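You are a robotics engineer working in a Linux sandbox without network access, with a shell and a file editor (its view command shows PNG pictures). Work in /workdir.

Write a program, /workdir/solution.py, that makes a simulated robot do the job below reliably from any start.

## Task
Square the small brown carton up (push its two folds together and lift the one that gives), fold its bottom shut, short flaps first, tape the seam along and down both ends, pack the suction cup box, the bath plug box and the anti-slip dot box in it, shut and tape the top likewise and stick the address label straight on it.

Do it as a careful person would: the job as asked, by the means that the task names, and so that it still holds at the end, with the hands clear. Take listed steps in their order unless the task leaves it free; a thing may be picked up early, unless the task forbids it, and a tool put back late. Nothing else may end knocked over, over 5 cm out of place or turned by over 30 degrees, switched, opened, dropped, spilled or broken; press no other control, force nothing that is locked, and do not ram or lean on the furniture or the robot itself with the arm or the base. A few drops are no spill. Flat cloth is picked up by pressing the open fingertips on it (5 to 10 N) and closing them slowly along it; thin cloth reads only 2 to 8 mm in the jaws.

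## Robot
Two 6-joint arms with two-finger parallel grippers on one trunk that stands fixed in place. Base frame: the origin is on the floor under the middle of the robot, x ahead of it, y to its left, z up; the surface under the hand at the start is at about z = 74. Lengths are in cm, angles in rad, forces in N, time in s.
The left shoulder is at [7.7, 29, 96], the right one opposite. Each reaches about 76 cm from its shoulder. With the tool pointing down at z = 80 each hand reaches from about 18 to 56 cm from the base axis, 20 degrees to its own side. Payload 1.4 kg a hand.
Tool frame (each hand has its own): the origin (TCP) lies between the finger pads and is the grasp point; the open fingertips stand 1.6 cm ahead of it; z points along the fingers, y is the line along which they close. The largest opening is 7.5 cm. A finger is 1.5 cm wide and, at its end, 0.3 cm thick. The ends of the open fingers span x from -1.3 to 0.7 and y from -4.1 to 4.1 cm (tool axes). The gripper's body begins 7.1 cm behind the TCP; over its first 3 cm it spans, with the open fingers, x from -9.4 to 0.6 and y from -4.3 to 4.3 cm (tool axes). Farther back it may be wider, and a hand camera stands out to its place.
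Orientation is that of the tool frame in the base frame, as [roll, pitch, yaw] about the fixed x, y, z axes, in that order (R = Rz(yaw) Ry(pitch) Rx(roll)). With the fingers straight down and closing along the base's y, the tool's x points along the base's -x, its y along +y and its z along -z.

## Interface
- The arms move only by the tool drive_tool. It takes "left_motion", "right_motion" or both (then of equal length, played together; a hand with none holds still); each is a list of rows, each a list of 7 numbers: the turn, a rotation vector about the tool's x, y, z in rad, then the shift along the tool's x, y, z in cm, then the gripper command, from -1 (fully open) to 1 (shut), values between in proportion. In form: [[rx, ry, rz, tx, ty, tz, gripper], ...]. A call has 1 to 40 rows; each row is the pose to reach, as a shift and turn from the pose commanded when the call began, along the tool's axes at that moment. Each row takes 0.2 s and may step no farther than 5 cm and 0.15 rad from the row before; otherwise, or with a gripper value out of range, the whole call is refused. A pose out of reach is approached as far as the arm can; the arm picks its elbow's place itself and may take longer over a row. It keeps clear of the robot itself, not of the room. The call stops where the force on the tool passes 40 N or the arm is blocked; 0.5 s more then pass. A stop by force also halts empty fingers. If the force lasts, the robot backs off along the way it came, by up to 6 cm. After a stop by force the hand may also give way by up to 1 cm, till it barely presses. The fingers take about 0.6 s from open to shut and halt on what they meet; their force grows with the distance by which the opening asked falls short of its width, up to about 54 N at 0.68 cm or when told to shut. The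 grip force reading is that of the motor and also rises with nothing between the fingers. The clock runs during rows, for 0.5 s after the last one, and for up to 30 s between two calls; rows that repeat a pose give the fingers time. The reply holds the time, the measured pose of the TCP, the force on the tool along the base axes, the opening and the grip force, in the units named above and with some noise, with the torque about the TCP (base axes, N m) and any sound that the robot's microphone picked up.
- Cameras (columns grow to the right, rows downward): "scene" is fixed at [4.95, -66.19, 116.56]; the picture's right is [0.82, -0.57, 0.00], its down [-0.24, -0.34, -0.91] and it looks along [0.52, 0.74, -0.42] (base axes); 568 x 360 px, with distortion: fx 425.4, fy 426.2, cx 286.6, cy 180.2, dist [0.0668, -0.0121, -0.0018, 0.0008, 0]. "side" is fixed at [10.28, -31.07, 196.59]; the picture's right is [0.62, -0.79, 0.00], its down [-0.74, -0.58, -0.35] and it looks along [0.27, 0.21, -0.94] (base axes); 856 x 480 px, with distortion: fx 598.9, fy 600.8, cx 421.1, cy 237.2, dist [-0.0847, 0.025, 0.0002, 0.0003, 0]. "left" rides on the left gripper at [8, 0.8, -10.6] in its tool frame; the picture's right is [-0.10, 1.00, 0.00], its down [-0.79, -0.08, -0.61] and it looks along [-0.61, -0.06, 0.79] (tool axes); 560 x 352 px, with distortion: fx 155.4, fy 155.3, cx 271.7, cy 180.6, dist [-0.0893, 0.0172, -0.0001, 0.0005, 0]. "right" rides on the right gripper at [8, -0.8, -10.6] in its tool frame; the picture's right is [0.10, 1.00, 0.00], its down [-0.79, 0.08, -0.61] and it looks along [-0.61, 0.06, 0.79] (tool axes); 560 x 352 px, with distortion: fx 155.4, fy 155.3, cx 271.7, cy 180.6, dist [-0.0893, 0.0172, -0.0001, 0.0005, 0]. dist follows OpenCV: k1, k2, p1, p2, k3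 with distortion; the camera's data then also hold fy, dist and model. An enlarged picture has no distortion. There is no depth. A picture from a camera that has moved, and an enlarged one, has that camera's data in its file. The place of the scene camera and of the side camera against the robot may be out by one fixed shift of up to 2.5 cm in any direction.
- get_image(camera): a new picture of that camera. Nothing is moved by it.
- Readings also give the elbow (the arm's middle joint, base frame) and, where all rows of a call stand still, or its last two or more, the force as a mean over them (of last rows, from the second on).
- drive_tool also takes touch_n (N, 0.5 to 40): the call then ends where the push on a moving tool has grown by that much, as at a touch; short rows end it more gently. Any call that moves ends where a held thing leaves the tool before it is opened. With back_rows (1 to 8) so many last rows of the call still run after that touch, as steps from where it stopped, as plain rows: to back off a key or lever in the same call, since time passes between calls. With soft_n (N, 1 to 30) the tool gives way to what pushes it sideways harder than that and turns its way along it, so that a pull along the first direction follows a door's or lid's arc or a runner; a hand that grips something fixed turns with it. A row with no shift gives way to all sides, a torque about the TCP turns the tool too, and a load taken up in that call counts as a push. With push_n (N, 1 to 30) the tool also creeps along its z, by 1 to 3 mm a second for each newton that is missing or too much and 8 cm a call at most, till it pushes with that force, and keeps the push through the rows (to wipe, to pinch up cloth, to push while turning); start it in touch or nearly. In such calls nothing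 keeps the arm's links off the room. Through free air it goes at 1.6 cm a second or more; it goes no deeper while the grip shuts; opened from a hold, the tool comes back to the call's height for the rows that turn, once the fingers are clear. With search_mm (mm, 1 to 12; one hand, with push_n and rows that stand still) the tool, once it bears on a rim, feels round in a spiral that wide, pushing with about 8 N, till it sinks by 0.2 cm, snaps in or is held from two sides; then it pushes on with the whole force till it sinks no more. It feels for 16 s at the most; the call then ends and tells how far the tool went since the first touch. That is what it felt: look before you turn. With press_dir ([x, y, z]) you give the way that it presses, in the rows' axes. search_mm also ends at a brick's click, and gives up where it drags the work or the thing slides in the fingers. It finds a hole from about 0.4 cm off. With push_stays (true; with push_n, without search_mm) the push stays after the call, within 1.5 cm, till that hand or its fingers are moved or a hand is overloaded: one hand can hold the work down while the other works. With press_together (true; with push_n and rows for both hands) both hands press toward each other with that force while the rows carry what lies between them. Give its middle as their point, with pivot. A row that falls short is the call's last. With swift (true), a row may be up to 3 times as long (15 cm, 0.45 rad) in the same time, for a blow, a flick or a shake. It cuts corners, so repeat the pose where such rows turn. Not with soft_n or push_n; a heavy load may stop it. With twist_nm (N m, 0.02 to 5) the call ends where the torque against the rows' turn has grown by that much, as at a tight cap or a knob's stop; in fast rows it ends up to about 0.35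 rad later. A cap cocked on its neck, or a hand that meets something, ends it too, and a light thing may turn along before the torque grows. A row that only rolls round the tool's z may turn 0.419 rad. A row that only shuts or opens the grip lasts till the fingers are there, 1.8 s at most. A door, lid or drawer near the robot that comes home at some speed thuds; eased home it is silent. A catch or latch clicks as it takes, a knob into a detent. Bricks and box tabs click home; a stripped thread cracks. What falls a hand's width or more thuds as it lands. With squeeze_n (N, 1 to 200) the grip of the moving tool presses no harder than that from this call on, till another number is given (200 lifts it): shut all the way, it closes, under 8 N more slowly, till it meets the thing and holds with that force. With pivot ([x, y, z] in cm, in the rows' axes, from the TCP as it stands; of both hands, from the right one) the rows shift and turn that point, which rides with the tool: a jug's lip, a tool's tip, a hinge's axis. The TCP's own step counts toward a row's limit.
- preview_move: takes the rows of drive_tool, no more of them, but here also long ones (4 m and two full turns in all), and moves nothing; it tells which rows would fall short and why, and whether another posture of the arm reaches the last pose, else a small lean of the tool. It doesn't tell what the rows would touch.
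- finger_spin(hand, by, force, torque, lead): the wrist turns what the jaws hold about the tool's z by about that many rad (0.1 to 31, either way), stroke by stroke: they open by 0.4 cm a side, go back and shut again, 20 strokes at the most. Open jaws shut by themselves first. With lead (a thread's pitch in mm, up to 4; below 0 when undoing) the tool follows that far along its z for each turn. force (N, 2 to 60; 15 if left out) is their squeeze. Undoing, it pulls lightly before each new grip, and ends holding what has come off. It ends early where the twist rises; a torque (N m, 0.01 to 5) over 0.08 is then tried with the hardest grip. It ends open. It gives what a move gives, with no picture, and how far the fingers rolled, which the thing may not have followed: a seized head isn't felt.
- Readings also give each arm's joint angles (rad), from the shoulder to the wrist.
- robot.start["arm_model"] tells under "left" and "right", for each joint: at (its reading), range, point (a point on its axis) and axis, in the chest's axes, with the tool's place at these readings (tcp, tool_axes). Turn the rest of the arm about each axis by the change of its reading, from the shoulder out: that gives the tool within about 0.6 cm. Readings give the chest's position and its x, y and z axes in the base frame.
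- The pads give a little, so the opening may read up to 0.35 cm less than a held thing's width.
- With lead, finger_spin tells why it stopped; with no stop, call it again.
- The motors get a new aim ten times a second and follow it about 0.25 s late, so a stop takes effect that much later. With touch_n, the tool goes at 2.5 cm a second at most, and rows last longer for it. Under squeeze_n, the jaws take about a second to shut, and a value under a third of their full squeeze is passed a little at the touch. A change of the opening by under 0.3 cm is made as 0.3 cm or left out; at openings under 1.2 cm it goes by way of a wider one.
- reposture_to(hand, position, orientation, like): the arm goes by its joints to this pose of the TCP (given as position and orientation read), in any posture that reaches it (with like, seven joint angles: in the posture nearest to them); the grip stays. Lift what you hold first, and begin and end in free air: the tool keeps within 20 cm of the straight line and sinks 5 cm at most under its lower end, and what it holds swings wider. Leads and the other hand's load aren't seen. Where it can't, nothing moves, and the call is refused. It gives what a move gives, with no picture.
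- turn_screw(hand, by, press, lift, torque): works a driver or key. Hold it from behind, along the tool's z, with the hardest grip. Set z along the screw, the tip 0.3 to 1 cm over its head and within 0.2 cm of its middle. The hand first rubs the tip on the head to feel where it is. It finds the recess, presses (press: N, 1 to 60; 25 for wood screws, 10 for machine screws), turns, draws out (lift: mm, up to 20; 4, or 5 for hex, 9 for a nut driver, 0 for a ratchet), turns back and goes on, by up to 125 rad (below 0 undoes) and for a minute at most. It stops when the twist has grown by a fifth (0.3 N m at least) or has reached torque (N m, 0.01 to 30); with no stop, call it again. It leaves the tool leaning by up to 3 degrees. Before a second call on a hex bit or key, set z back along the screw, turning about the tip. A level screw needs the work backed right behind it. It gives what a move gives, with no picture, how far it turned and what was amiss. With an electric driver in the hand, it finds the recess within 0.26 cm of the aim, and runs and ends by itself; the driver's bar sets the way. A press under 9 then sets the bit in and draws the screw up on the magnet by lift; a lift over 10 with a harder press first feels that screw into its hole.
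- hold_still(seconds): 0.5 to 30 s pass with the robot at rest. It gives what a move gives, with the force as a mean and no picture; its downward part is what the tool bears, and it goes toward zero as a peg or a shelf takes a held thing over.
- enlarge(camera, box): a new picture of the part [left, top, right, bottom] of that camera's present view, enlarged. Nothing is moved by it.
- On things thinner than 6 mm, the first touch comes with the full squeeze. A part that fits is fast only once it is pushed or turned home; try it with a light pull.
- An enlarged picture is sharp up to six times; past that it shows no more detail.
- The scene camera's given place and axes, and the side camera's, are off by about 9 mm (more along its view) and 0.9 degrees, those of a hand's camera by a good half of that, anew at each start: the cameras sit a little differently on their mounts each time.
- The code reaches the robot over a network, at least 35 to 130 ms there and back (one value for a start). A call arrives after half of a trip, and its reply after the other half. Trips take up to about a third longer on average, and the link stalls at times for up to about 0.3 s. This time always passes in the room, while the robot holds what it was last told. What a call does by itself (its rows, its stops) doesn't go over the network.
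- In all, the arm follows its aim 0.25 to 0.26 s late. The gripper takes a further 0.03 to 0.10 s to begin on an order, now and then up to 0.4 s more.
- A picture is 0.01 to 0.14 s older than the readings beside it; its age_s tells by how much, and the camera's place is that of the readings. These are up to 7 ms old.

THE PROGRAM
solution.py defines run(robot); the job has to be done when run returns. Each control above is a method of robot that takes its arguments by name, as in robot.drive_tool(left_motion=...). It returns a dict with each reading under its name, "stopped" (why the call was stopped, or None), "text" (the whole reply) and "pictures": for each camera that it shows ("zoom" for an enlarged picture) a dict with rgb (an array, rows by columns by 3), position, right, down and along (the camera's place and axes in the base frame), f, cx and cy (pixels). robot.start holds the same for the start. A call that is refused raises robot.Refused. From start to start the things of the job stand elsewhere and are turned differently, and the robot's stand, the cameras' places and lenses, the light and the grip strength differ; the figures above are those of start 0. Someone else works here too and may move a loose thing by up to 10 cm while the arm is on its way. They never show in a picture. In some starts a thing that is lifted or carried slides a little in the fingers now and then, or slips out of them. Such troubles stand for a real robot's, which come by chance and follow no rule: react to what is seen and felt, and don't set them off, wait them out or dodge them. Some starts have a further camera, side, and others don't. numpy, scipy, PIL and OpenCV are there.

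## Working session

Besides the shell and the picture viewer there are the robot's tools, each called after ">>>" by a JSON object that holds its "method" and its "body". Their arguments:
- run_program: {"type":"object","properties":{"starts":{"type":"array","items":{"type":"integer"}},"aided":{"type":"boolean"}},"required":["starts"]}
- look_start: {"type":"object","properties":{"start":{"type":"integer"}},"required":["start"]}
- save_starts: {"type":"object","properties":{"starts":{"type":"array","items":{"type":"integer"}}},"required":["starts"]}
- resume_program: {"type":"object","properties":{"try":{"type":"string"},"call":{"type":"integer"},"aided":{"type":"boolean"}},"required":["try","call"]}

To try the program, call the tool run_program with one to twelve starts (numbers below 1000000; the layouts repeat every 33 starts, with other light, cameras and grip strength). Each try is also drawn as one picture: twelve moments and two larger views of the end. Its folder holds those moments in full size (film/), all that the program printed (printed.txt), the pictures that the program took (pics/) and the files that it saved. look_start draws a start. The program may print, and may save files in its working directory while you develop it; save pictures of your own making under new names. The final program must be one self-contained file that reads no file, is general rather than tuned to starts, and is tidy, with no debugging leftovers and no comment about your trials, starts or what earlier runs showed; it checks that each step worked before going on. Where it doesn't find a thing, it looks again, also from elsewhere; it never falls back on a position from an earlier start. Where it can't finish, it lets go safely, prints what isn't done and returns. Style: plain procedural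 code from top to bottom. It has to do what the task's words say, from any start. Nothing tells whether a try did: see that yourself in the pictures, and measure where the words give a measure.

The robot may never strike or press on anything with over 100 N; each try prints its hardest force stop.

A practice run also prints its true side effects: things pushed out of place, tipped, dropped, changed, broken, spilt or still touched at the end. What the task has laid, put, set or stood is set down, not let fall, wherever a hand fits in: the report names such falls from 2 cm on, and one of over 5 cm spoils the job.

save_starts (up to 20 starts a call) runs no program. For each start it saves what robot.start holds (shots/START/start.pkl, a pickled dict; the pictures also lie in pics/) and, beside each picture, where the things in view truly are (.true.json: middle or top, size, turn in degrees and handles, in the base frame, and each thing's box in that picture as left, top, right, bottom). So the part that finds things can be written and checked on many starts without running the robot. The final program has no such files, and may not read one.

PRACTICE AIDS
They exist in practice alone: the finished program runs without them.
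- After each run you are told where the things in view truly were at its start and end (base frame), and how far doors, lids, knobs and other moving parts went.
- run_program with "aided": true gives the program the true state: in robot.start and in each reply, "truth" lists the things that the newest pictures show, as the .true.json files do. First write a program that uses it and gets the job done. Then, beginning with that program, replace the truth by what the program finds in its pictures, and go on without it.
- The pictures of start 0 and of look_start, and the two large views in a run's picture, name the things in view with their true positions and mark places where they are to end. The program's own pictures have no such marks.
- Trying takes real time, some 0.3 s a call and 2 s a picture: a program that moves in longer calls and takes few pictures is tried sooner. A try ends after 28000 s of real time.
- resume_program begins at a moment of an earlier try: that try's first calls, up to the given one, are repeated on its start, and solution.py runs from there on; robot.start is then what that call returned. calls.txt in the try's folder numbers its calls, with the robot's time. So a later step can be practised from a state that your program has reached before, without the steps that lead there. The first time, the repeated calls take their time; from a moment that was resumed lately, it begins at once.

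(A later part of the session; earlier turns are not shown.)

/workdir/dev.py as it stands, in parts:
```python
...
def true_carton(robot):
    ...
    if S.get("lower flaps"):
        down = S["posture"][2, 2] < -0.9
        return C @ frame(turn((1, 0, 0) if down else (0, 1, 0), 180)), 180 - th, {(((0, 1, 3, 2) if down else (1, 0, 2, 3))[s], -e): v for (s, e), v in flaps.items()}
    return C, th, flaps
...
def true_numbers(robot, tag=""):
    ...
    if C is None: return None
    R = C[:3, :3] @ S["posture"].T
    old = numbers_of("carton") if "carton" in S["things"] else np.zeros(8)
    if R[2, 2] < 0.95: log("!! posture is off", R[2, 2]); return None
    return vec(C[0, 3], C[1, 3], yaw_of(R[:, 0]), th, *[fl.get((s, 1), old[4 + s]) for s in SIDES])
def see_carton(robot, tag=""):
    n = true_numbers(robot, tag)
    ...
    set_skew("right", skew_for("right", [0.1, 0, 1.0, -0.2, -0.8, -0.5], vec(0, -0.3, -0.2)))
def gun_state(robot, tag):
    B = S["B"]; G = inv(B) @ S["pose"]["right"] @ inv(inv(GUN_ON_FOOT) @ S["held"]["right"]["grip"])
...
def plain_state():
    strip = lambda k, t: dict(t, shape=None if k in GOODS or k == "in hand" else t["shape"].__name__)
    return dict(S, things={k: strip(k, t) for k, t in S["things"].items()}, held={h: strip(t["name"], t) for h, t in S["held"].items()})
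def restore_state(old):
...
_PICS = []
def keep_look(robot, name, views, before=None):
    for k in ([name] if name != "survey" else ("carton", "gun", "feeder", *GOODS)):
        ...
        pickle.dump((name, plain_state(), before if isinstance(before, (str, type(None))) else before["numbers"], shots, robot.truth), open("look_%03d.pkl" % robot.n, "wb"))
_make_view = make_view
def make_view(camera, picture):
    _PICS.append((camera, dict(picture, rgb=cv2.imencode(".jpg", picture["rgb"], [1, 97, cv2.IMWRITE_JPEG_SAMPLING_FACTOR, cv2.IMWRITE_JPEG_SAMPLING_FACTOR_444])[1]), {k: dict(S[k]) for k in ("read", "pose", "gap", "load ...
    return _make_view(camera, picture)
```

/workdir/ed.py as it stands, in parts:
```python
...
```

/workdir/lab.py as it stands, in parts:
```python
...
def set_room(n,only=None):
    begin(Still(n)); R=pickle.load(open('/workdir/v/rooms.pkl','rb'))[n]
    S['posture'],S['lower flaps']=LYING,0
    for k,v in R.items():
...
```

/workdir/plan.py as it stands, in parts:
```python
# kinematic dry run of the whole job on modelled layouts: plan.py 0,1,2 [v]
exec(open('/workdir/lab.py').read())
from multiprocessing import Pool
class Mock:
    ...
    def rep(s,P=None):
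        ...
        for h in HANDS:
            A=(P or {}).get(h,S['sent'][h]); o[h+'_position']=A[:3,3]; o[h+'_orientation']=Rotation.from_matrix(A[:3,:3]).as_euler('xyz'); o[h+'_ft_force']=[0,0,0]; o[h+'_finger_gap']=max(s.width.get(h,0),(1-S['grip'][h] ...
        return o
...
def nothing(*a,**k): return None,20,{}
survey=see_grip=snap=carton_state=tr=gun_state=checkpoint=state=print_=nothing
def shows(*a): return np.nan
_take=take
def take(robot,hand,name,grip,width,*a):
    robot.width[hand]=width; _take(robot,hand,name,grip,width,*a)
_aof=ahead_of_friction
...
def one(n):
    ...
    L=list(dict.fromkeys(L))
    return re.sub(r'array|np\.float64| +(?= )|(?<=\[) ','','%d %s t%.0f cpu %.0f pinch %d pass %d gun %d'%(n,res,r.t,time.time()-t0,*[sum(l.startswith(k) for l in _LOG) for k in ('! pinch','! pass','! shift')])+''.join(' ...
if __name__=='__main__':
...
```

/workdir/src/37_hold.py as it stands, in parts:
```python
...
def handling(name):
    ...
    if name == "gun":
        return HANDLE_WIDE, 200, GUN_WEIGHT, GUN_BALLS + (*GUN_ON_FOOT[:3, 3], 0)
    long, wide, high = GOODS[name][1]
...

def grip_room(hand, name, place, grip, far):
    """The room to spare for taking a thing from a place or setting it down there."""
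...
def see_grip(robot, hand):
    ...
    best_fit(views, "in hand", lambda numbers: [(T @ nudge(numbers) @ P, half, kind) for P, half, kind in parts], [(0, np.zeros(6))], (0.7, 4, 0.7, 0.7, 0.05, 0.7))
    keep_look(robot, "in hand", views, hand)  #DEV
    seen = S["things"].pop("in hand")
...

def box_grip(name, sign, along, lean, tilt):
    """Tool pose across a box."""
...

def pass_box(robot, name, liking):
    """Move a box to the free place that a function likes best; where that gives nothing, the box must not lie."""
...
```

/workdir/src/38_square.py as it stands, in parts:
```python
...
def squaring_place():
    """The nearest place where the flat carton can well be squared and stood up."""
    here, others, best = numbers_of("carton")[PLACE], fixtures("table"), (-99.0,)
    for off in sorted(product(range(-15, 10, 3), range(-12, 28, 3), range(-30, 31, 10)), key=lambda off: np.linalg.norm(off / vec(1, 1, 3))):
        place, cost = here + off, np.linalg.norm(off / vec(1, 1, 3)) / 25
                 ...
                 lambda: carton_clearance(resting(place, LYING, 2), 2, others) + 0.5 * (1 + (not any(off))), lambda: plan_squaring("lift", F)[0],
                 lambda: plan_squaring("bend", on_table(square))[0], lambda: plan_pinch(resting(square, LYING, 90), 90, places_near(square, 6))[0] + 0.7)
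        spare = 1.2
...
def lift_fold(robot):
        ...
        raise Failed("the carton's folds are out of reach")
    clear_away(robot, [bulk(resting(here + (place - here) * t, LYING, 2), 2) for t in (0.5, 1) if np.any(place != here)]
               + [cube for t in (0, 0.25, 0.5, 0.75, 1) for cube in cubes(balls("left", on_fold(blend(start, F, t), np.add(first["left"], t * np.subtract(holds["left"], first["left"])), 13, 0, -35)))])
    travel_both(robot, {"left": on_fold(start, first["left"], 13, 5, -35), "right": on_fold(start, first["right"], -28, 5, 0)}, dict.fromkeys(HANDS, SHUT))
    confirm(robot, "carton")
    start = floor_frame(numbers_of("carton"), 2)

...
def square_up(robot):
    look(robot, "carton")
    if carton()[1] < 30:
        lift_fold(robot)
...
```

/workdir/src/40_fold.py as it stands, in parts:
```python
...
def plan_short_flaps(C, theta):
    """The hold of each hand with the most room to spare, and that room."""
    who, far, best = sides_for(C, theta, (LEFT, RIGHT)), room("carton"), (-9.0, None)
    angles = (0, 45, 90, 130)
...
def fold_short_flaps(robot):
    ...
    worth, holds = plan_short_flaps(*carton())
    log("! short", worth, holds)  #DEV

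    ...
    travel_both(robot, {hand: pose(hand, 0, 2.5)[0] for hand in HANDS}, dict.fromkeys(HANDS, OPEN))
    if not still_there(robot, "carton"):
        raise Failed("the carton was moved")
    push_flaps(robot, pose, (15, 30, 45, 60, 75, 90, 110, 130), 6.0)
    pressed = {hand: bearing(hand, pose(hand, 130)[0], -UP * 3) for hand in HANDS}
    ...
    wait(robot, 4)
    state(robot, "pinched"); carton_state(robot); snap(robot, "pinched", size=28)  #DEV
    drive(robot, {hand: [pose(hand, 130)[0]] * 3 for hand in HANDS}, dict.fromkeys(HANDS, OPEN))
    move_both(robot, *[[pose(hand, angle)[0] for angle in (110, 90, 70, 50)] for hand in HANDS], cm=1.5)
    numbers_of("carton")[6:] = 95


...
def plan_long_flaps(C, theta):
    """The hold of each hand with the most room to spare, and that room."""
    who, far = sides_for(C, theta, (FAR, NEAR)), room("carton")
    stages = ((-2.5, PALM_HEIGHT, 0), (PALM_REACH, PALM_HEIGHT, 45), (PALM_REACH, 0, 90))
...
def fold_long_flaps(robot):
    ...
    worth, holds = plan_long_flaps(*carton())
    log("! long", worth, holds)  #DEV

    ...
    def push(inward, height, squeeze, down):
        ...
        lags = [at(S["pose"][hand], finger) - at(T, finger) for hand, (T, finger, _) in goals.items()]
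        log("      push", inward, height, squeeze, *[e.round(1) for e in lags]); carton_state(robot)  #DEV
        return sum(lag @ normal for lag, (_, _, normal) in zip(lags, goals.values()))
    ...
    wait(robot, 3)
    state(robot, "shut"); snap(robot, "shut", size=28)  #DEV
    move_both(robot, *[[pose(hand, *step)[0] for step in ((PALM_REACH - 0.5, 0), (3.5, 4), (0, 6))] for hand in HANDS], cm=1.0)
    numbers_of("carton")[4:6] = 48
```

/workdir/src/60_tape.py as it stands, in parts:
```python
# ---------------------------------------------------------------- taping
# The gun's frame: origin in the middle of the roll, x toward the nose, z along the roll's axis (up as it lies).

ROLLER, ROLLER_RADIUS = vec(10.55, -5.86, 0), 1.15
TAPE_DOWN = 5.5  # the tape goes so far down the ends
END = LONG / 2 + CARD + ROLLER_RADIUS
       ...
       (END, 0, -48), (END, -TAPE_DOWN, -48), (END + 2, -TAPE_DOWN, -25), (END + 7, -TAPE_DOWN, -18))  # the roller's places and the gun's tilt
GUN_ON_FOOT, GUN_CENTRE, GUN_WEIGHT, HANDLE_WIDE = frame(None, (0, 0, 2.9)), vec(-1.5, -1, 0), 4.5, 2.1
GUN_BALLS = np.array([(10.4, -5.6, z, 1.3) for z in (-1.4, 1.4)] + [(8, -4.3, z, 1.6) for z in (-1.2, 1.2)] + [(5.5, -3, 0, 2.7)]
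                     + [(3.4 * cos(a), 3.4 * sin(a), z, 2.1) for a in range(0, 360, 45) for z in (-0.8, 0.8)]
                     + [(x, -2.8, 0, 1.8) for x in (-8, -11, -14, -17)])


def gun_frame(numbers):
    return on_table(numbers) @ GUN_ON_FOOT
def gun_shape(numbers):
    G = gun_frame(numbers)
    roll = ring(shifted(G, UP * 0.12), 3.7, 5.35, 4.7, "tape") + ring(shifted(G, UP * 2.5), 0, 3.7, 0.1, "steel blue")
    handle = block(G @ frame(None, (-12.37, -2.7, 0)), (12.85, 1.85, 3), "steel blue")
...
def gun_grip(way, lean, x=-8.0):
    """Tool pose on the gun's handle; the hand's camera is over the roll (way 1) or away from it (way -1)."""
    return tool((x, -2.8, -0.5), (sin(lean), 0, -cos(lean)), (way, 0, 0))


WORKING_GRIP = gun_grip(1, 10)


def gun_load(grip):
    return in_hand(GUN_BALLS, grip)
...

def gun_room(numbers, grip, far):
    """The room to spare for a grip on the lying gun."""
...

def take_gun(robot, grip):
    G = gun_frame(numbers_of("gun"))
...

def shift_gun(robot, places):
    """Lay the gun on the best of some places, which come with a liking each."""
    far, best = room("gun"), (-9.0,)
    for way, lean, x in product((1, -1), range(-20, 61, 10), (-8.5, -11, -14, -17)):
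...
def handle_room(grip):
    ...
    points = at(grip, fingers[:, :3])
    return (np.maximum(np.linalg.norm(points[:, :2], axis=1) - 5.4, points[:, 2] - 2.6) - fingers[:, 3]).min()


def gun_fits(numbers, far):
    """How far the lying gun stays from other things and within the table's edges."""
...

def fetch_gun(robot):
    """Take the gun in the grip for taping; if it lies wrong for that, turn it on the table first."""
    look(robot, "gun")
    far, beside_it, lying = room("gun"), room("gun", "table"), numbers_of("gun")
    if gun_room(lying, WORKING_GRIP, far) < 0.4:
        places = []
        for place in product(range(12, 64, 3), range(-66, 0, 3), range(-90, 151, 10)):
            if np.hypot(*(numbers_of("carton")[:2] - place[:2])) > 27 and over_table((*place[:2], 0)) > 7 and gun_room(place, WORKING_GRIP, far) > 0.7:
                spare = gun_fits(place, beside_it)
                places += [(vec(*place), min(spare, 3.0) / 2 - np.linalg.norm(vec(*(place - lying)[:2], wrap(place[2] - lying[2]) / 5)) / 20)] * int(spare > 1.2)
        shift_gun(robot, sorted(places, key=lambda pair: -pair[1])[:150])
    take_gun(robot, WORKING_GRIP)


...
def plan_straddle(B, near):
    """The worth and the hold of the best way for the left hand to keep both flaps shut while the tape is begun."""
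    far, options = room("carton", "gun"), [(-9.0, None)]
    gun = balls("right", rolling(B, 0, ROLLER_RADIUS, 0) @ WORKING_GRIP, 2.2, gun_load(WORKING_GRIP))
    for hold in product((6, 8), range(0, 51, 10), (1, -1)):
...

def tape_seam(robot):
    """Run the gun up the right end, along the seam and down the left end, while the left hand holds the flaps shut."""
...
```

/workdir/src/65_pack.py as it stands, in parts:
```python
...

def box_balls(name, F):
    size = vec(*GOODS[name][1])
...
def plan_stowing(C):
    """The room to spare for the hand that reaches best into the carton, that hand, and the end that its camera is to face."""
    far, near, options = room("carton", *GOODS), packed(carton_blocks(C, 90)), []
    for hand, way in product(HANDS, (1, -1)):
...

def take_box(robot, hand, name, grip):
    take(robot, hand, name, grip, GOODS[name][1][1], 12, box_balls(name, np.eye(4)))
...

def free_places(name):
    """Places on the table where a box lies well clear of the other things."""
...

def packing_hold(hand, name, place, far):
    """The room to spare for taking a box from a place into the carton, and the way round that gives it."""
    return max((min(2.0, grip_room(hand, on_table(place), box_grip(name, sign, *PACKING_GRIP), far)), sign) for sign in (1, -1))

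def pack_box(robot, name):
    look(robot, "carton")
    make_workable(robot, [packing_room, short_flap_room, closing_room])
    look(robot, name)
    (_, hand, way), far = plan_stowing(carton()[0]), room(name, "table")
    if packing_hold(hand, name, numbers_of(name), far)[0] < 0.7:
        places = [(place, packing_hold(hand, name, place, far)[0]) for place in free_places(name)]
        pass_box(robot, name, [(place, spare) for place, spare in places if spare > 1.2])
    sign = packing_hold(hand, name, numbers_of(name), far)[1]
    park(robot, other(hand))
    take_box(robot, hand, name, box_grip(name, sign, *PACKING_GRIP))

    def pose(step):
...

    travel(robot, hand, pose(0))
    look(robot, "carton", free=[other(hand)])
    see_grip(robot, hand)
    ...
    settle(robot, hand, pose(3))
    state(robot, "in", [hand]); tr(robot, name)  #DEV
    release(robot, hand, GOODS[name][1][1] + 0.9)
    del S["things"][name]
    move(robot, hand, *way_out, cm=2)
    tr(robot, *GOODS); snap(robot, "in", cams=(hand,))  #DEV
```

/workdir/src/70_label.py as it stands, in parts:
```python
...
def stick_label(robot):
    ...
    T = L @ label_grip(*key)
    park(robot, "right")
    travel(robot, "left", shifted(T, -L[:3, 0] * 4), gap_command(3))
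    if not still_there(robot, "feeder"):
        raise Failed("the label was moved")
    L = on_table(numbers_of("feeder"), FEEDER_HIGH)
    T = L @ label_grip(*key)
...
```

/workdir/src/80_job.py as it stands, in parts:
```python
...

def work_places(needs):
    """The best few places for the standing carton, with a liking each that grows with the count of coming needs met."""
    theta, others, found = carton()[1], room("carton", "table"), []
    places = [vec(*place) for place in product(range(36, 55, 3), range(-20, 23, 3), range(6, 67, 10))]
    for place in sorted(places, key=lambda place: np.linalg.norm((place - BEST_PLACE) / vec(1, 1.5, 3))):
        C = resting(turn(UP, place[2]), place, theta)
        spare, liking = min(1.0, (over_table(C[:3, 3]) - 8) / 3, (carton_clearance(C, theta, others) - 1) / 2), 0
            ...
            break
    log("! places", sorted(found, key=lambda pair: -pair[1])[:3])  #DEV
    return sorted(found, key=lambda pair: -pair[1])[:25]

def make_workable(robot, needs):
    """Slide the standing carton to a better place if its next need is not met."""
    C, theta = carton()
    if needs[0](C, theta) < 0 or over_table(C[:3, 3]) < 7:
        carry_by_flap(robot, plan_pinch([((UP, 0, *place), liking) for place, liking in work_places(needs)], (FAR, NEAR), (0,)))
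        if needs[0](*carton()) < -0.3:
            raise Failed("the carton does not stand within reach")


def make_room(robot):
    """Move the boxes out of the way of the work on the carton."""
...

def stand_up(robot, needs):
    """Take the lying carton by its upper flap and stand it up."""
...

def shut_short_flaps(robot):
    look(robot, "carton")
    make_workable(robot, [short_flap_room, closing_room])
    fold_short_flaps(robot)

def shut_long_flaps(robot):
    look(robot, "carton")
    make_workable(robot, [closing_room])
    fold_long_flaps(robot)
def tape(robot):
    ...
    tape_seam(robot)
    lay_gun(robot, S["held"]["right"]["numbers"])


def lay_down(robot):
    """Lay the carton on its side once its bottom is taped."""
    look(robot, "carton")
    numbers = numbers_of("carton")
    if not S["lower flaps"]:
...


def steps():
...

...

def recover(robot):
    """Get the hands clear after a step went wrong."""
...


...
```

```bash
cd /workdir && cat > src/50_turn.py <<'E'
# ---------------------------------------------------------------- turning the carton
# A place is x, y and turn; places to choose from come with a liking each.

PROPPED = -126  # tilted so far, the carton leans on the left fingers by its own weight


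def carried(C, theta, place, t):
    """The carton at the share t of its way from C to standing at a place."""
    lying = C[2, 2] < 0.5
    x, y = C[:2, 3] + (place[:2] - C[:2, 3]) * np.interp(t, (0.05, 0.75), (0, 1))
    yaw = np.interp(t, (0.1, 0.85), (wrap(yaw_of(C[:3, 1]) - 90), place[2]))
    hover = np.interp(t, (0, 0.15, 0.9, 1), (0, 1.8, 1.8, -0.2) if lying else (0, 0.4, 0.4, 0))
    return resting((x, y, yaw), np.interp(t, (0.05, 0.9), (LYING * lying, STANDING)), theta, hover)


def carton_clearance(C, theta, others):
    """How far the carton's outline stays from other things."""
    corners = at(C, carton_corners(theta))
    points = np.vstack([np.linspace(corners[i], corners[j], 9) for i, j in EDGES])
    return distances(np.column_stack([points, np.zeros(len(points))]), others).min()


def flap_grip(C, theta, grip, bend, bent=True, back=0.0):
    """Tool pose that pinches a flap which is bent outward by `bend`, or is about to be."""
    side, along, slant, sign = grip
    hinge, axis, out, normal, _ = flap(side, theta, -bend)
    z = axis * sin(slant) - out * cos(slant)
    return C @ tool(hinge + axis * along + (out if bent else UP) * 5.8 - z * back, z, cross(sign * normal, z))


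def plan_pinch(C, theta, places):
    """The worth, hand, grip, bend and place of the best way to carry the carton by a flap to one of some places, or else toward them."""
    far, others, best, lying = fixtures(), fixtures("table"), (-9.0,), C[2, 2] < 0.5
    here = vec(*C[:2, 3], wrap(yaw_of(C[:3, 1]) - 90))
    halfway = [here + off for off in product((0, -5, 5), (0, -7, 7), (0, -20, 20)) if over_table(C[:3, 3] + (*off[:2], 0)) > 7]
    halfway = [(place, -0.3 - np.linalg.norm((place - places[0][0]) / vec(1, 1, 4)) / 30) for place in halfway]
    near = {side: carton_blocks(np.eye(4), theta, without=side) for side in (FAR, NEAR)}
    stops = [(place, min(2.0, min(carton_clearance(B, theta, others) for B in frames) + 0.5), liking, frames) for place, liking in places + halfway
             for frames in [[carried(C, theta, place, t) for t in (1, 0.9, 0.7, 0.45, 0.25)]]]

    def spare(hand, B, grip, gap, *bending):
        return margin(hand, flap_grip(B, theta, grip, *bending), far, packed([(B @ T, half) for T, half, _ in near[grip[0]]]), gap, 0)

    for hand, *grip in product(HANDS, (FAR,) if lying else (FAR, NEAR), (0, -3.5, 3.5), (0, -15, 15, -30, 30, -45, 45), (1, -1)):
        for bend in (15, 25, 35, 45) if lying else (0,):
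            worth = min(2.0, spare(hand, C, grip, 6.0, bend, False), spare(hand, C, grip, 6.0, bend, False, 4) + 0.5, spare(hand, C, grip, 0.4, bend))
            if worth > 0.6:
                break
        for place, clearance, liking, frames in stops:
            least, bonus = min(worth, clearance), liking - bend / 40 - (grip[2] / 55) ** 2
            for B in frames:
                if least >= 0.3 and least + bonus > best[0]:
                    least = min(least, spare(hand, B, grip, 0.4, 0))
            if least >= 0.3 and least + bonus > best[0]:
                best = least + bonus, hand, grip, bend, place
    return best


def pinch_room(C, places):
    """How well the carton could be carried on from C."""
    return plan_pinch(C, 90, [(place, 0) for place, _ in places[:6]])[0] + 1.2


def carry_by_flap(robot, places):
    """Take the carton by a flap and stand it at one of some places."""
    if not places:
        raise Failed("there is no place for the carton")
    plan = plan_pinch(*carton(), places)
    if len(plan) == 1:
        raise Failed("no flap to carry the carton by is in reach")
    _, hand, grip, bend, place = plan
    log("! pinch %.1f" % plan[0], *plan[1:])  #DEV
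    clear_away(robot, [bulk(carried(*carton(), place, t), carton()[1]) for t in (0.25, 0.45, 0.7, 1)])
    make_way(robot, hand, *[flap_grip(carried(*carton(), place, t), carton()[1], grip, 0) for t in (0.25, 0.7, 1)])
    travel(robot, hand, flap_grip(*carton(), grip, bend, False, 4), gap_command(6))
    confirm(robot, "carton")
    (C, theta), unmoved = carton(), numbers_of("carton").copy()
    move(robot, hand, flap_grip(C, theta, grip, bend, False))
    drive(robot, {hand: line(S["aim"][hand], flap_grip(C, theta, grip, bend), least=5)}, {hand: SHUT})
    state(robot, "pinched", [hand])  #DEV
    if S["gap"][hand] > 0.12:
        poses = [flap_grip(carried(C, theta, place, t), theta, grip, bend * max(0, 1 - 4 * t)) for t in np.linspace(0.05, 1, 20)]
        move(robot, hand, *[bearing(hand, T, UP) for T in poses], cm=2, rad=0.1)
        state(robot, "set", [hand]); carton_state(robot)  #DEV
    set_grip(robot, hand, gap_command(2.0))
    set_grip(robot, hand, gap_command(6.0))
    numbers_of("carton")[[0, 1, 2, TILT]] = *place, STANDING
    look(robot, "carton", [unmoved], free=())
    withdraw(robot, hand)
    look(robot, "carton", [unmoved])


def toppled(place, t):
    """The carton at the share t of its way from upside down to propped at a place; at 2 it lies."""
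    numbers = numbers_of("carton")
    return resting(numbers[PLACE] + (place - numbers[PLACE]) * min(1.0, 2 * t), np.interp(t, (0.4, 1, 2), (UPSIDE_DOWN, PROPPED, LYING)), numbers[THETA])


def wall_touch(hand, hold, place, t, off=0.0):
    """The shut fingers in the middle of a hand's long wall, and the way to push."""
    C, sign = toppled(place, t), -1 if hand == "left" else 1
    swing, lean = np.add(hold[1], np.subtract(hold[2], hold[1]) * min(1.0, 2 * t))
    level = sign * cross(C[:3, 1], UP) * cos(swing) - C[:3, 1] * sin(swing)
    return tool(at(C, (sign * (WIDE / 2 + CARD + 0.3 + off), 0, 0)), level * cos(lean) - UP * sin(lean), hold[0] * cross(level, UP), TIP), -sign * C[:3, 0]


def letting_down(hold, place):
    """The left hand's poses as it lowers the carton's edge and slides out from under it."""
    T, push = wall_touch("left", hold, place, 1)
    low = shifted(T, UP * (TABLE + 1.0 - at(T, TIP)[2]))
    return low, shifted(low, -unit(push * vec(1, 1, 0)) * 7)


def plan_toppling(places, next_places):
    """The worth, holds and place of the best way to lay the carton down between both hands, from where it can go on to the next places."""
    theta, far, others, best = carton()[1], fixtures(), fixtures("table"), (-9.0,)
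    for place, liking in sorted(places, key=lambda pair: -pair[1]):
        worth, holds = min(1.5, min(carton_clearance(toppled(place, t), theta, others) for t in (0.25, 0.5, 1, 2))), {}
        if worth + liking <= best[0] or worth <= 0:
            continue
        near = {t: packed(carton_blocks(toppled(place, t), theta)) for t in (0, 0.25, 0.5, 1)}
        for hand in HANDS:
            def spare(hold, *stops):
                return min(margin(hand, wall_touch(hand, hold, place, t, off)[0], far, near[t], 0.0, FINGERS) for t, off in stops)

            options = [(-9.0, None)]
            for sign in (1, -1) if worth > 0 and worth + liking > best[0] else ():
                firsts = sorted((min(2.0, spare((sign, aim, aim), (0, 3), (0, 0))) - abs(aim[0]) / 200, aim) for aim in product(range(-60, 61, 20), (15, 30, 45, 60)))
                for last in product((0, 20, -20, 40), (35, 42) if hand == "left" else (30, 45, 60)):
                    least = spare((sign, last, last), (0.5, 0), (1, 0), (1, 3 * (hand == "right")))
                    if hand == "left":
                        least = min([least] + [margin(hand, T, far) + 0.8 for T in letting_down((sign, last, last), place)])
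                    options += [(min(start, least, spare((sign, first, last), (0.25, 0))) - abs(last[0]) / 100, (sign, first, last)) for start, first in firsts[-3:] if least > 0]
            worth, holds[hand] = min(worth, max(options)[0]), max(options)[1]
        for turn_off in (0, 8):
            if worth > 0 and worth + liking > best[0]:
                worth = min(worth, pinch_room(toppled(place + (0, 0, turn_off), 2), next_places) + 0.5)
        if worth > 0 and worth + liking > best[0]:
            best = worth + liking, holds, place
    return best


def topple_carton(robot, next_places):
    """Tip the carton over between both hands and let it down on the left fingers, so that it lies on a long wall."""
    here = numbers_of("carton")[PLACE]
    places = [vec(here[0] + x, here[1] + y, yaw) for x, y, yaw in product(range(-9, 7, 3), range(-10, 16, 5), range(15, 91, 15))]
    plan = plan_toppling([(place, -abs(place[2] - 55) / 70 - np.hypot(*(place - here)[:2]) / 25) for place in places if over_table(place) > 9], next_places)
    if len(plan) == 1:
        raise Failed("no way to turn the carton over is in reach")
    _, holds, place = plan
    log("! topple %.1f" % plan[0], *holds.values(), place.round())  #DEV

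    def guide(steps, **options):
        touches = {hand: [(wall_touch(hand, holds[hand], place, t), force) for t, force in steps] for hand in HANDS}
        move_both(robot, *[[bearing(hand, T, push * force) for (T, push), force in touches[hand]] for hand in HANDS], **options)
        carton_state(robot, "guide %.2f" % steps[-1][0])  #DEV

    clear_away(robot, [bulk(toppled(place, t), carton()[1]) for t in (0.25, 0.5, 1, 2)] + [cube for T in letting_down(holds["left"], place) for cube in cubes(balls("left", T))])
    travel_both(robot, {hand: wall_touch(hand, holds[hand], place, 0, 3)[0] for hand in HANDS}, dict.fromkeys(HANDS, SHUT))
    confirm(robot, "carton")
    guide([(0, 0), (0, 5)], cm=1)
    guide([(t, 5) for t in np.linspace(0.05, 0.5, 10)], cm=1.5, rad=0.08)
    guide([(t, 5) for t in np.linspace(0.55, 1, 10)] + [(1, 0)], cm=1.2, rad=0.08)
    move(robot, "right", wall_touch("right", holds["right"], place, 1, 4)[0])
    move(robot, "left", *letting_down(holds["left"], place), cm=0.7)
    numbers_of("carton")[[0, 1, 2, TILT]] = *place, LYING
    look(robot, "carton", [carton_but(TILT, UPSIDE_DOWN)])
E
python3 - <<'E'
import sys; sys.path.insert(0,'/workdir')
from ed import *
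sub('src/38_square.py',('lambda: plan_pinch(resting(square, LYING, 90), 90, places_near(square, 6))[0] + 0.7)','lambda: pinch_room(resting(square, LYING, 90), next_places) - 0.4)'),
('''    here, others, best = numbers_of("carton")[PLACE], fixtures("table"), (-99.0,)
''','''    here, others, next_places, best = numbers_of("carton")[PLACE], fixtures("table"), work_places([closing_room]), (-99.0,)
'''))
sub('src/40_fold.py',('''    if not still_there(robot, "carton"):
        raise Failed("the carton was moved")
    push_flaps''','''    confirm(robot, "carton")
    push_flaps'''),('''    if not still_there(robot, "carton"):
        raise Failed("the carton was moved")
''','''    confirm(robot, "carton")
'''),('sides_for(C, theta, (LEFT, RIGHT)), room("carton")','sides_for(C, theta, (LEFT, RIGHT)), fixtures()'),('sides_for(C, theta, (FAR, NEAR)), room("carton")','sides_for(C, theta, (FAR, NEAR)), fixtures()'),
('''    numbers_of("carton")[6:] = 95
''','''    numbers_of("carton")[SHORT_FLAPS] = 105
    look(robot, "carton", [carton_but(SHORT_FLAPS, angles) for angles in ((65, 65), (100, 20), (20, 100))])
    if numbers_of("carton")[SHORT_FLAPS].min() < 78:
        raise Failed("the short flaps do not stay down")
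'''),
('''    numbers_of("carton")[4:6] = 48
''','''    numbers_of("carton")[LONG_FLAPS] = 50
    look(robot, "carton", [carton_but(LONG_FLAPS, angles) for angles in ((45, 10), (10, 45))])
    if numbers_of("carton")[LONG_FLAPS].min() < 33:
        raise Failed("the long flaps do not stay half shut")
'''),
('''state(robot, "pinched"); carton_state(robot); snap(robot, "pinched", size=28)  #DEV''','''carton_state(robot, "pinched")  #DEV'''),
('''        log("      push", inward, height, squeeze, *[e.round(1) for e in lags]); carton_state(robot)  #DEV''','''        height in (4.6, 5.0, 2.5) or carton_state(robot, "push %s %d" % (height, squeeze))  #DEV'''),
('''    state(robot, "shut"); snap(robot, "shut", size=28)  #DEV
''',''),
('log("! short", worth, holds)','log("! short", float(worth), *holds.values())'),('log("! long", worth, holds)','log("! long", float(worth), *holds.values())'))
p='src/60_tape.py'
sub(p,('TAPE_DOWN = 5.5','TAPE_DOWN = 5.0'),
('GUN_ON_FOOT, GUN_CENTRE, GUN_WEIGHT, HANDLE_WIDE = frame(None, (0, 0, 2.9)), vec(-1.5, -1, 0), 4.5, 2.1','GUN_ON_FOOT, CENTRE_OF_WEIGHT, GUN_WEIGHT, HANDLE_WIDE = frame(None, (0, 0, 2.9)), vec(-1.5, -1, 2.9), 4.5, 2.1'),
("# The gun's frame: origin in the middle of the roll, x toward the nose, z along the roll's axis (up as it lies).","# The gun's foot: origin under the middle of the roll as it lies, x toward the nose, z along the roll's axis."),
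('vec(10.55, -5.86, 0)','vec(10.55, -5.86, 2.9)'),('GUN_ON_FOOT, CENTRE_OF_WEIGHT, GUN_WEIGHT, HANDLE_WIDE = frame(None, (0, 0, 2.9)), ','CENTRE_OF_WEIGHT, GUN_WEIGHT, HANDLE_WIDE = '),
('for x in (-8, -11, -14, -17)])','for x in (-8, -11, -14, -17)]) + (0, 0, 2.9, 0)'),('    G = gun_frame(numbers)\n    roll','    G = on_table(numbers, 2.9)\n    roll'),
('tool((x, -2.8, -0.5)','tool((x, -2.8, 2.4)'),
('WORKING_GRIP = gun_grip(1, 10)\n','WORKING_GRIP = gun_grip(1, 10)\nGUN_LOAD = outline("gun", inv(WORKING_GRIP))\n'))
for f in ('gun_frame','gun_load','gun_aim','gun_room','take_gun','lay_gun'): redef(p,f,'')
s=open(p).read().replace('gun_load(WORKING_GRIP)','GUN_LOAD').replace('room("carton", "gun")','fixtures("gun")'); open(p,'w').write(s)
redef(p,'shift_gun','''def shift_gun(robot, places):
    keys = [key for key in product((1, -1), range(-20, 71, 10), (-8.5, -11, -14, -17)) if handle_room(gun_grip(*key)) > 0.3]
    shift(robot, "gun", [("right", gun_grip(way, lean, x), (x + 8.5) / 2 - abs(lean - 15) / 60) for way, lean, x in keys], places)''')
sub(p,('points[:, 2] - 2.6)','points[:, 2] - 5.5)'))
redef(p,'gun_fits','''def gun_fits(place, far):
    """How far the lying gun stays from other things and within the table's edges."""
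    return min(distances(outline("gun", on_table(place)), far).min(), over_table(place) - 6)''')
redef(p,'fetch_gun','''def fetch_gun(robot):
    """Take the gun in the grip for taping; if it lies wrong for that, turn it on the table first."""
    look(robot, "gun")
    far, beside_it, lying = room("gun"), room("gun", "table"), numbers_of("gun")
    if grip_room("right", "gun", lying, WORKING_GRIP, far) < 0.4:
        places = []
        for place in map(np.array, product(range(12, 64, 3), range(-66, 0, 3), range(-90, 151, 10))):
            from_carton = np.hypot(*(numbers_of("carton")[:2] - place[:2]))
            if from_carton > 22 and over_table(place) > 7 and grip_room("right", "gun", place, WORKING_GRIP, far) > 0.7 and gun_fits(place, beside_it) > 1.2:
                way = np.linalg.norm(vec(*(place - lying)[:2], wrap(place[2] - lying[2]) / 5))
                places.append((place, min(gun_fits(place, beside_it), 3.0) / 2 + min(from_carton, 32) / 6 - way / 20))
        shift_gun(robot, places)
    take(robot, "right", "gun", WORKING_GRIP)''')
redef(p,'tape_seam','''def hold_flaps(robot):
    """Press both long flaps shut with the left hand; gives its hold."""
    B = seam_frame(carton()[0])
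    hold = plan_straddle(B, packed(carton_blocks(*carton(), [90] * 4)))[1]
    log("! straddle", hold, float(taping_room(*carton())))  #DEV
    if hold is None:
        raise Failed("the seam is out of reach")
    travel(robot, "left", straddle(B, hold, 7), OPEN)
    confirm(robot, "carton")
    B, sprung = seam_frame(carton()[0]), numbers_of("carton").copy()
    move(robot, "left", straddle(B, hold, 4), bearing("left", straddle(B, hold, 2.5), -UP * 8), cm=1)
    drive(robot, {"left": line(S["aim"]["left"], bearing("left", straddle(B, hold, 0), -UP * 15), least=8)}, {"left": gap_command(3)})
    numbers_of("carton")[LONG_FLAPS] = 90
    look(robot, "carton", [carton_but(FLAPS.start + side, 45) for side in (FAR, NEAR)], free=())
    if numbers_of("carton")[LONG_FLAPS].min() < 70:
        move(robot, "left", straddle(B, hold, 1), straddle(B, hold, 8))
        numbers_of("carton")[:] = sprung
        raise Failed("the long flaps do not shut")
    return hold


def run_gun(robot, hold):
    """Run the gun up the right end, along the seam and down the left end, while the left hand holds the carton."""
    r, B = ROLLER_RADIUS, seam_frame(carton()[0])
    S["B"] = B  #DEV
    second_hold = plan_beside(B, packed(carton_blocks(*carton(), [90] * 4)))[1]
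    if second_hold is None:
        raise Failed("the seam is out of reach")

    def roll(*keys, cm=1.0):
        """Take the roller through places along and above the seam, each with a tilt and the forces there; gives where it has got to."""
        move(robot, "right", *[carrying("right", rolling(B, *key[:3]), B[:3, 0] * key[3] + UP * key[4], ROLLER) for key in keys], cm=cm, rad=0.08)
        gun_state(robot, keys[-1])  #DEV
        return at(inv(B) @ S["pose"]["right"] @ inv(grip_of("right")), ROLLER)

    travel(robot, "right", carrying("right", rolling(B, *RUN[0])))
    see_grip(robot, "right")
    checkpoint(robot, "ready%d" % S["lower flaps"])  #DEV
    sag = np.clip(-TAPE_DOWN - roll((-END - 1, -TAPE_DOWN, 0, 0, 0))[2], -1, 1)
    roll((-END, sag - TAPE_DOWN, 0, 7, 0))
    roll((-END, -2.5, 0, 7, 2), (-END, -0.5, 0, 5, 3))
    for pull in range(3, 16, 2):
        if roll((0.3 * r - END, 0.7 * r, 0, 3, pull))[2] > 0.5 * r:
            break
    roll((r - END, r, 0, 4, 0), (3 - END, r, 0, 3, -7), (-3, r, 0, 2, -7))
    snap(robot, "top", at(B, (-8, 0, -3)), 14)  #DEV
    move(robot, "left", straddle(B, hold, 1), straddle(B, hold, 7))
    travel(robot, "left", beside(B, second_hold, 4), SHUT)
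    move(robot, "left", beside(B, second_hold, 0), bearing("left", beside(B, second_hold, 0), -UP * 12), cm=1)
    roll((2, r, -20, 0, -7), (8, r, -48, 0, -7))
    for pull in range(-1, 12, 2):
        if roll((END - 0.5, r, -48, pull, -6))[2] < 0.2:
            break
    move(robot, "left", bearing("left", beside(B, second_hold, 0), -UP * 15 + B[:3, 0] * 3))
    roll((END, -1.5, -48, -2, 0), (END, -2, -48, -6, -1), cm=0.7)
    for pull in range(0, 12, 2):
        if roll((END, -TAPE_DOWN, -48, -6, -pull), cm=0.7)[2] < 0.3 - TAPE_DOWN:
            break
    snap(robot, "down", at(B, (8, 0, 0)), 25)  #DEV
    roll((END + 0.5, -TAPE_DOWN, -48, 0, 0))
    roll(*[(END + 0.8 + (tilt + 48) / 22, -TAPE_DOWN, tilt, 0, 0) for tilt in (-38, -28, -18)], (*RUN[-1], 0, 0))
    move(robot, "left", beside(B, second_hold, 4))
    roll((END + 7, 6, -10, 0, 0), cm=2)


def tape_seam(robot):
    run_gun(robot, hold_flaps(robot))
    set_down(robot, "right", S["held"]["right"]["numbers"])
    look(robot, "carton", [carton_but(LONG_FLAPS, angles) for angles in ((55, 55), (90, 55), (55, 90))])
    lane = at(seam_frame(carton()[0]), [(x, y, 0.2) for x in range(-10, 11) for y in (-0.8, 0.8)])
    if numbers_of("carton")[LONG_FLAPS].min() < 75 or shows(robot, "tape", lane) < 0.5:
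        raise Failed("the tape does not hold the seam")''')
sub('src/37_hold.py',('GUN_BALLS + (*GUN_ON_FOOT[:3, 3], 0)','GUN_BALLS'))
p='src/65_pack.py'
for f in ('box_grip','box_balls','grip_room','take_box','free_places','pass_box','clear_away'): redef(p,f,'')
sub(p,('room("carton", *GOODS)','fixtures()'))
redef(p,'packing_hold','''def packing_hold(hand, name, place, far):
    """The room to spare for taking a box from a place into the carton, and the way round that gives it."""
    return max((grip_room(hand, name, place, box_grip(name, sign, *PACKING_GRIP), far), sign) for sign in (1, -1))''')
sub(p,('''    (_, hand, way), far = plan_stowing(carton()[0]), room(name, "table")
    if packing_hold(hand, name, numbers_of(name), far)[0] < 0.7:
        places = [(place, packing_hold(hand, name, place, far)[0]) for place in free_places(name)]
        pass_box(robot, name, [(place, spare) for place, spare in places if spare > 1.2])
    sign = packing_hold(hand, name, numbers_of(name), far)[1]
    park(robot, other(hand))
    take_box(robot, hand, name, box_grip(name, sign, *PACKING_GRIP))
''','''    (_, hand, way), far = plan_stowing(carton()[0]), room(name)
    if packing_hold(hand, name, numbers_of(name), far)[0] < 0.5:
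        pass_box(robot, name, lambda place: max(0, packing_hold(hand, name, place, far)[0] - 1))
    sign = packing_hold(hand, name, numbers_of(name), far)[1]
    take(robot, hand, name, box_grip(name, sign, *PACKING_GRIP))
'''),('''    travel(robot, hand, pose(0))
''','''    make_way(robot, hand, pose(0), pose(3))
    travel(robot, hand, pose(0))
'''),('''    state(robot, "in", [hand]); tr(robot, name)  #DEV
''',''),('tr(robot, *GOODS); snap(robot, "in", cams=(hand,))','snap(robot, "in", cams=(hand,)); boxes_state(robot)'))
sub('src/70_label.py',('''    if not still_there(robot, "feeder"):
        raise Failed("the label was moved")
''','''    confirm(robot, "feeder")
'''),('''    park(robot, "right")
''','''    make_way(robot, "left", T, laying(P, key, 30))
'''))
p='src/80_job.py'
sub(p,('C = resting(turn(UP, place[2]), place, theta)','C = resting(place, STANDING, theta)'),('theta, others, found = carton()[1], room("carton", "table"), []','theta, others, found = np.clip(carton()[1], 86, 110), fixtures("table"), []'),
('range(36, 55, 3), range(-20, 23, 3)','range(33, 55, 3), range(-20, 29, 3)'),
('''("make room", make_room), ''',''),('''    log("! places", sorted(found, key=lambda pair: -pair[1])[:3])  #DEV''','''    log("! places", len(found), *["%s %.1f" % f for f in sorted(found, key=lambda pair: -pair[1])[:2]])  #DEV'''))
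redef(p,'make_room','')
redef(p,'make_workable','''def make_workable(robot, needs):
    """Stand the carton where the first of its coming needs is met, and if possible the others."""
    look(robot, "carton")
    for least in (0, -0.2, -0.3, -0.3):
        C, theta = carton()
        if C[2, 2] > 0.5 and over_table(C[:3, 3]) > 6 and needs[0](C, theta) > least:
            return
        carry_by_flap(robot, work_places(needs))
    raise Failed("the carton does not stand within reach")''')
redef(p,'stand_up','')
redef(p,'shut_short_flaps','''def shut_short_flaps(robot):
    make_workable(robot, [short_flap_room, closing_room])
    fold_short_flaps(robot)''')
redef(p,'shut_long_flaps','''def shut_long_flaps(robot):
    make_workable(robot, [closing_room])
    fold_long_flaps(robot)''')
sub(p,('''    lay_gun(robot, S["held"]["right"]["numbers"])
''',''))
redef(p,'lay_down','''def lay_down(robot):
    """Lay the carton on its side once its bottom is taped."""
    if not S["lower flaps"]:
        S["lower flaps"], numbers_of("carton")[THETA:] = 90, (180 - carton()[1], 0, 0, 0, 0, UPSIDE_DOWN)
    look(robot, "carton")
    if carton()[0][2, 2] < -0.5:
        topple_carton(robot, work_places(PACKING_NEEDS))
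    if carton()[0][2, 2] < -0.5:
        raise Failed("the carton fell back")''')
sub(p,('''def work_places(''','''PACKING_NEEDS = [packing_room, short_flap_room, closing_room]


def work_places('''),('''("square the carton up", square_up),
            ("stand it on its top", stand_up, [short_flap_room, closing_room]), *shutting("bottom"),
            ("lay it down", lay_down), ("stand it on its bottom", stand_up, [packing_room, short_flap_room, closing_room]),
''','''("square the carton up", square_up), *shutting("bottom"), ("turn the carton over", lay_down),
'''),('if hand in S["held"] and S["gap"][hand] < S["held"][hand]["width"] - 1:','if hand in S["held"] and lost(hand):'))
sub('src/65_pack.py',('''    look(robot, "carton")
    make_workable(robot, [packing_room, short_flap_room, closing_room])''','''    make_workable(robot, PACKING_NEEDS)'''))
redef(p,'recover','''def recover(robot):
    """Get the hands empty and clear after a step went wrong."""
    for hand in HANDS[::-1]:
        try:
            if hand in S["held"] and lost(hand):
                release(robot, hand, 7.5)
            if hand in S["held"]:
                set_down(robot, hand, S["held"][hand]["numbers"])
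            withdraw(robot, hand)
        except (Failed, robot.Refused) as trouble:
            print("Could not clear the %s hand: %s." % (hand, trouble))
            log("!! recover", hand, trouble)  #DEV''')
sub('dev.py',('''        down = S["posture"][2, 2] < -0.9
        return C @ frame(turn((1, 0, 0) if down else (0, 1, 0), 180)), 180 - th, {(((0, 1, 3, 2) if down else (1, 0, 2, 3))[s], -e): v for (s, e), v in flaps.items()}''',
'''        return C @ frame(turn((0, 1, 0), 180)), 180 - th, {((1, 0, 2, 3)[s], -e): v for (s, e), v in flaps.items()}'''),
('''    R = C[:3, :3] @ S["posture"].T
    old = numbers_of("carton") if "carton" in S["things"] else np.zeros(8)
    if R[2, 2] < 0.95: log("!! posture is off", R[2, 2]); return None''','''    old = numbers_of("carton"); R = C[:3, :3] @ turn((0, 1, 0), old[8]).T
    if R[2, 2] < 0.95: log("!! posture is off", R[2, 2]); return None'''),('for s in SIDES])\ndef see_carton','for s in SIDES], old[8])\ndef see_carton'),
('def keep_look(robot, name, views, before=None):','def keep_look(robot, name, views, before=None, found=()):'),
('return dict(S, things=','return dict(S, views={}, things='))
redef('dev.py','gun_state','''def gun_state(robot, key):
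    B = S["B"]; G = inv(B) @ S["pose"]["right"] @ inv(S["held"]["right"]["grip"])
    t = robot.truth.get("blue tape gun", {}); c = at(B @ G, (-3.6, -0.75, 2.9)); i = robot.truth.get("inside", {})
    log("#%d" % robot.n, "roll", np.round(key, 1), "->", at(G, ROLLER).round(1), "%.0f" % math.degrees(math.atan2(G[0, 0], -G[2, 0])), *(("gun", (B[:3, :3].T @ (vec(*t["centre"]) - c)).round(1)) if t else ()), *(("box", at(inv(B), i["top"])[:2].round(1)) if i else ()))
def boxes_state(robot):
    C = true_carton(robot)[0] if robot.truth else None
    if C is not None: log("  boxes", *["%s %s %.0f" % (k[:4], at(inv(C), t["centre"]).round(1), wrap(t["yaw"] - yaw_of(C[:3, 1]), 180)) for k, t in robot.truth.items() if k in GOODS and k not in S["things"]])''')
redef('dev.py','keep_look','''def keep_look(robot, name, views, before=None, found=()):
    for k in ([name] if name != "survey" else ("carton", "gun", "feeder", *GOODS)):
        t = S["things"][k]; n = len(_LOG); true = true_place(robot, k) if robot.truth else None
        if k == "carton" and true is not None: del _LOG[n:]
        d = None if true is None else t["numbers"] - true
        if d is not None: d[2] = wrap(d[2], 180)
        moved = isinstance(before, dict) and np.abs((t["numbers"] - before["numbers"])[:8] / vec(1, 1, 4, 4, 8, 8, 8, 8)[:len(t["numbers"])]).max() > 1
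        if moved or not isinstance(before, dict) or not well_seen(k) or len(found) > 1 or (d is not None and np.abs(d[:8] / vec(.8, .8, 3, 4, 10, 10, 16, 16)[:len(d)]).max() > 1):
            log("#%d see" % robot.n, k[:7], t["numbers"][:2].round(1), t["numbers"][2:].round(1 if k == "in hand" else 0), *(() if d is None else ("err", d[:2].round(1), d[2:8].round().astype(int))), "s%.0f n%d d%.2f" % (100 * t["share"], t["count"], t["doubt"][:2].max()), *([[int(100 * quality(f)) for f in found]] * (len(found) > 1)))
    if not DRY:
        pickle.dump((name, plain_state(), before if isinstance(before, (str, type(None))) else before["numbers"], [v["dev"] for v in views], robot.truth), open("look_%03d_%s.pkl" % (robot.n, name[:4]), "wb"))''')
redef('dev.py','make_view','''def make_view(camera, picture):
    return dict(_make_view(camera, picture), dev=(camera, dict(picture, rgb=cv2.imencode(".jpg", picture["rgb"], [1, 97, cv2.IMWRITE_JPEG_SAMPLING_FACTOR, cv2.IMWRITE_JPEG_SAMPLING_FACTOR_444])[1]), {k: dict(S[k]) for k in ("read", "pose", "gap", "load", "skew")}))''')
sub('plan.py',('''def take(robot,hand,name,grip,width,*a):
    robot.width[hand]=width; _take(robot,hand,name,grip,width,*a)''','''def take(robot,hand,name,grip):
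    robot.width[hand]=handling(name)[0]; _take(robot,hand,name,grip)
_release=release
def release(robot,hand,gap):
    _release(robot,hand,gap); robot.width[hand]=.3'''),('s.width.get(h,0)','s.width.get(h,.3)'),('snap=carton_state','snap=boxes_state=carton_state'),("('! pinch','! pass','! shift')","('! pinch','! shift','! shift gun')"))
E
export OMP_NUM_THREADS=1; time python3 plan.py 0 v
```

```text
0 CRASH Traceback (most recent call last):
 File "/workdir/plan.py", line 44, in one
 try: left=carry_out(r,steps()); res='OK' if not left else 'STOP '+left[0][0]
 ~~~~~~~~~^^^^^^^^^^^
 File "all", line 2269, in carry_out
 File "all", line 2475, in begin_step
 File "all", line 440, in carton
IndexError: index 8 is out of bounds for axis 0 with size 8
 t0 cpu 0 pinch 0 pass 0 gun 0
real	0m0.631s
user	0m0.451s
sys	0m0.090s
```

```bash
cd /workdir && python3 - <<'E'
from ed import *
sub('lab.py',("S['posture'],S['lower flaps']=LYING,0","S['lower flaps']=0; R['carton']=np.r_[R['carton'],LYING]"))
E
export OMP_NUM_THREADS=1; time python3 plan.py 0 v
```

```text
0 OK t621 cpu 89 pinch 2 pass 6 gun 2
 ! ==== 0 find the things t0
 ! ==== 1 square the carton up t0
 ! places 10 [39. -8. 46.] 2.0 [39. -11. 46.] 2.0
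 ! squaring place [45. -14. 3.] [42. -11. 3.] 1.20
 ! lifting 1.50 {'left': (-1, 0), 'right': (-1, 0)} {'left': (-1, 0), 'right': (-1, 0)}
 ! shift bath plug box left spare 2.0 bonus -0.2 [47. 17. 116.] [53. 29. 150.]
 ! bend 1.22 (-1, 0) (1, -15)
 ! ==== 2 fold the short bottom flaps t71
 ! places 10 [39. -8. 46.] 4.0 [39. -11. 46.] 4.0
 ! pinch 5.1 left [0, 0, -30, 1] 25 [39. -8. 46.]
 ! short 1.26 (-3.5, -1, 12, 0, 0) (-3.5, -1, 0, 20, 0)
 ! ==== 3 fold the long bottom flaps t121
 ! long 1.30 (1, 50, -30) (-1, 50, 0)
 ! ==== 4 tape the bottom t146
 ! shift gun right spare 1.8 bonus -0.2 [60. -46. 13.] [51 -45 30]
 ! straddle (8, 30, 1) 1.20
 ! ==== 5 turn the carton over t246
 ! places 354 [42. -8. 46.] 5.5 [42. -11. 56.] 5.4
 ! topple 1.4 (1, (40, 60), (20, 42)) (-1, (0, 60), (0, 60)) [39. -8. 60.]
 ! ==== 6 pack the suction cup box t266
 ! pinch 5.9 right [0, -3.5, -15, 1] 25 [42. -11. 56.]
 !! FAILED pack the suction cup box the right hand finds no way out
 !! recover right the right hand finds no way out
 ! shift suction cup box left spare 2.0 bonus 0.0 [30. 14. -61.] [29. 8. 30.]
 ! ==== 7 pack the anti-slip dot box t328
 ! shift anti-slip dot box left spare 1.8 bonus 0.0 [33. 26. 164.] [29. 8. 30.]
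 ! ==== 8 pack the bath plug box t378
 ! shift bath plug box left spare 2.0 bonus -0.2 [53. 29. 150.] [32. 14. 150.]
 ! ==== 9 fold the short top flaps t422
 ! short 1.25 (-3.5, -1, 0, -20, 0) (-3.5, -1, 0, 20, 0)
 ! ==== 10 fold the long top flaps t448
 ! long 0.70 (1, 30, -20) (-1, 40, 0)
 ! ==== 11 tape the top t471
 ! straddle (8, 30, 1) 0.84
 ! ==== 12 put the tape gun back t550
 ! shift gun right spare 1.8 bonus -0.2 [51. -45. 30.] [60. -46. 13.]
 ! ==== 13 stick the label on t566
 ! label ((1.446055643336788), (-1, 15, 0)) 1.82 (-1, 15, 0)
real	1m29.093s
user	1m29.044s
sys	0m0.035s
```

```bash
cd /workdir && python3 - <<'E'
from ed import *
redef('src/20_clear.py','withdraw','''def withdraw(robot, hand):
    """Take a hand a short way off from what it is near, with its fingers as they are."""
    blocks, partner, gap = room(), standing(other(hand)), S["gap"][hand]
    start = within_limits(reached(hand, S["pose"][hand]))
    steps = np.random.default_rng(0).normal(0, 1, (1000, 6)) * np.linspace(0, 0.3, 1000)[:, None] * vec(0.5, 0.7, 1, 1, 0.6, 0.3)

    def worth(q):
        return min(3.0, spare_room(balls_at(hand, q, gap, S["load"].get(hand)), blocks, partner).min()) - np.abs((q - start) * vec(3, 2, 1.5, 1, 1.5, 1)).sum() / 2

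    goal = next((q for q in sorted(within_limits(start + steps), key=worth, reverse=True) if free_way(hand, start, q, [start], gap, blocks)), start)
    drive(robot, {hand: joint_path(hand, S["aim"][hand], arm_chain(hand, goal)[0], 2.0, 0.1)})''')
E
cat > k1b.py <<'E'
import sys; sys.argv=['plan.py','0']
src=open('/workdir/plan.py').read().split("if __name__")[0]; exec(src)
import cProfile,pstats
cProfile.run('sys.stdout.write(one(0)+"\\n")','/tmp/prof'); pstats.Stats('/tmp/prof').sort_stats('cumtime').print_stats(32)
E
export OMP_NUM_THREADS=1; python3 k1b.py | grep -E "all:|OK|!" | awk '{print $1,$2,$4,$6}'
```

```text
0 OK cpu pinch
1 0.000 136.122 all:2266(carry_out)
4 0.026 123.593 all:2186(work_places)
722 0.081 83.801 all:1526(plan_short_flaps)
720 0.006 83.554 all:2170(short_flap_room)
207936 0.110 81.454 all:1537(spare)
623808 0.494 81.185 all:1538(<genexpr>)
615516 0.847 64.290 all:514(margin)
7 0.000 64.178 all:2203(make_workable)
3 0.000 61.483 all:2046(pack_box)
1 0.000 59.181 all:2231(lay_down)
115520 0.106 42.175 all:1541(<genexpr>)
115520 0.104 39.550 all:1540(<genexpr>)
415932 6.030 37.687 all:1513(short_flap_pose)
319811 0.298 32.275 all:497(balls)
590 0.003 27.520 all:2174(closing_room)
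332762 2.568 25.885 all:489(balls_at)
974600 5.547 24.897 all:85(tool)
380649 8.295 20.093 all:141(arm_chain)
959204 13.740 20.009 all:106(joints)
598374 12.048 17.309 all:502(distances)
624706 1.227 15.633 all:157(slack)
592 0.007 14.345 all:1915(taping_room)
76 0.060 13.852 all:1589(plan_long_flaps)
1042 0.114 12.524 all:2031(plan_stowing)
1039 0.004 12.486 all:2179(packing_room)
415932 2.509 11.983 all:1486(on_flap)
196 0.058 11.432 all:1928(plan_beside)
```

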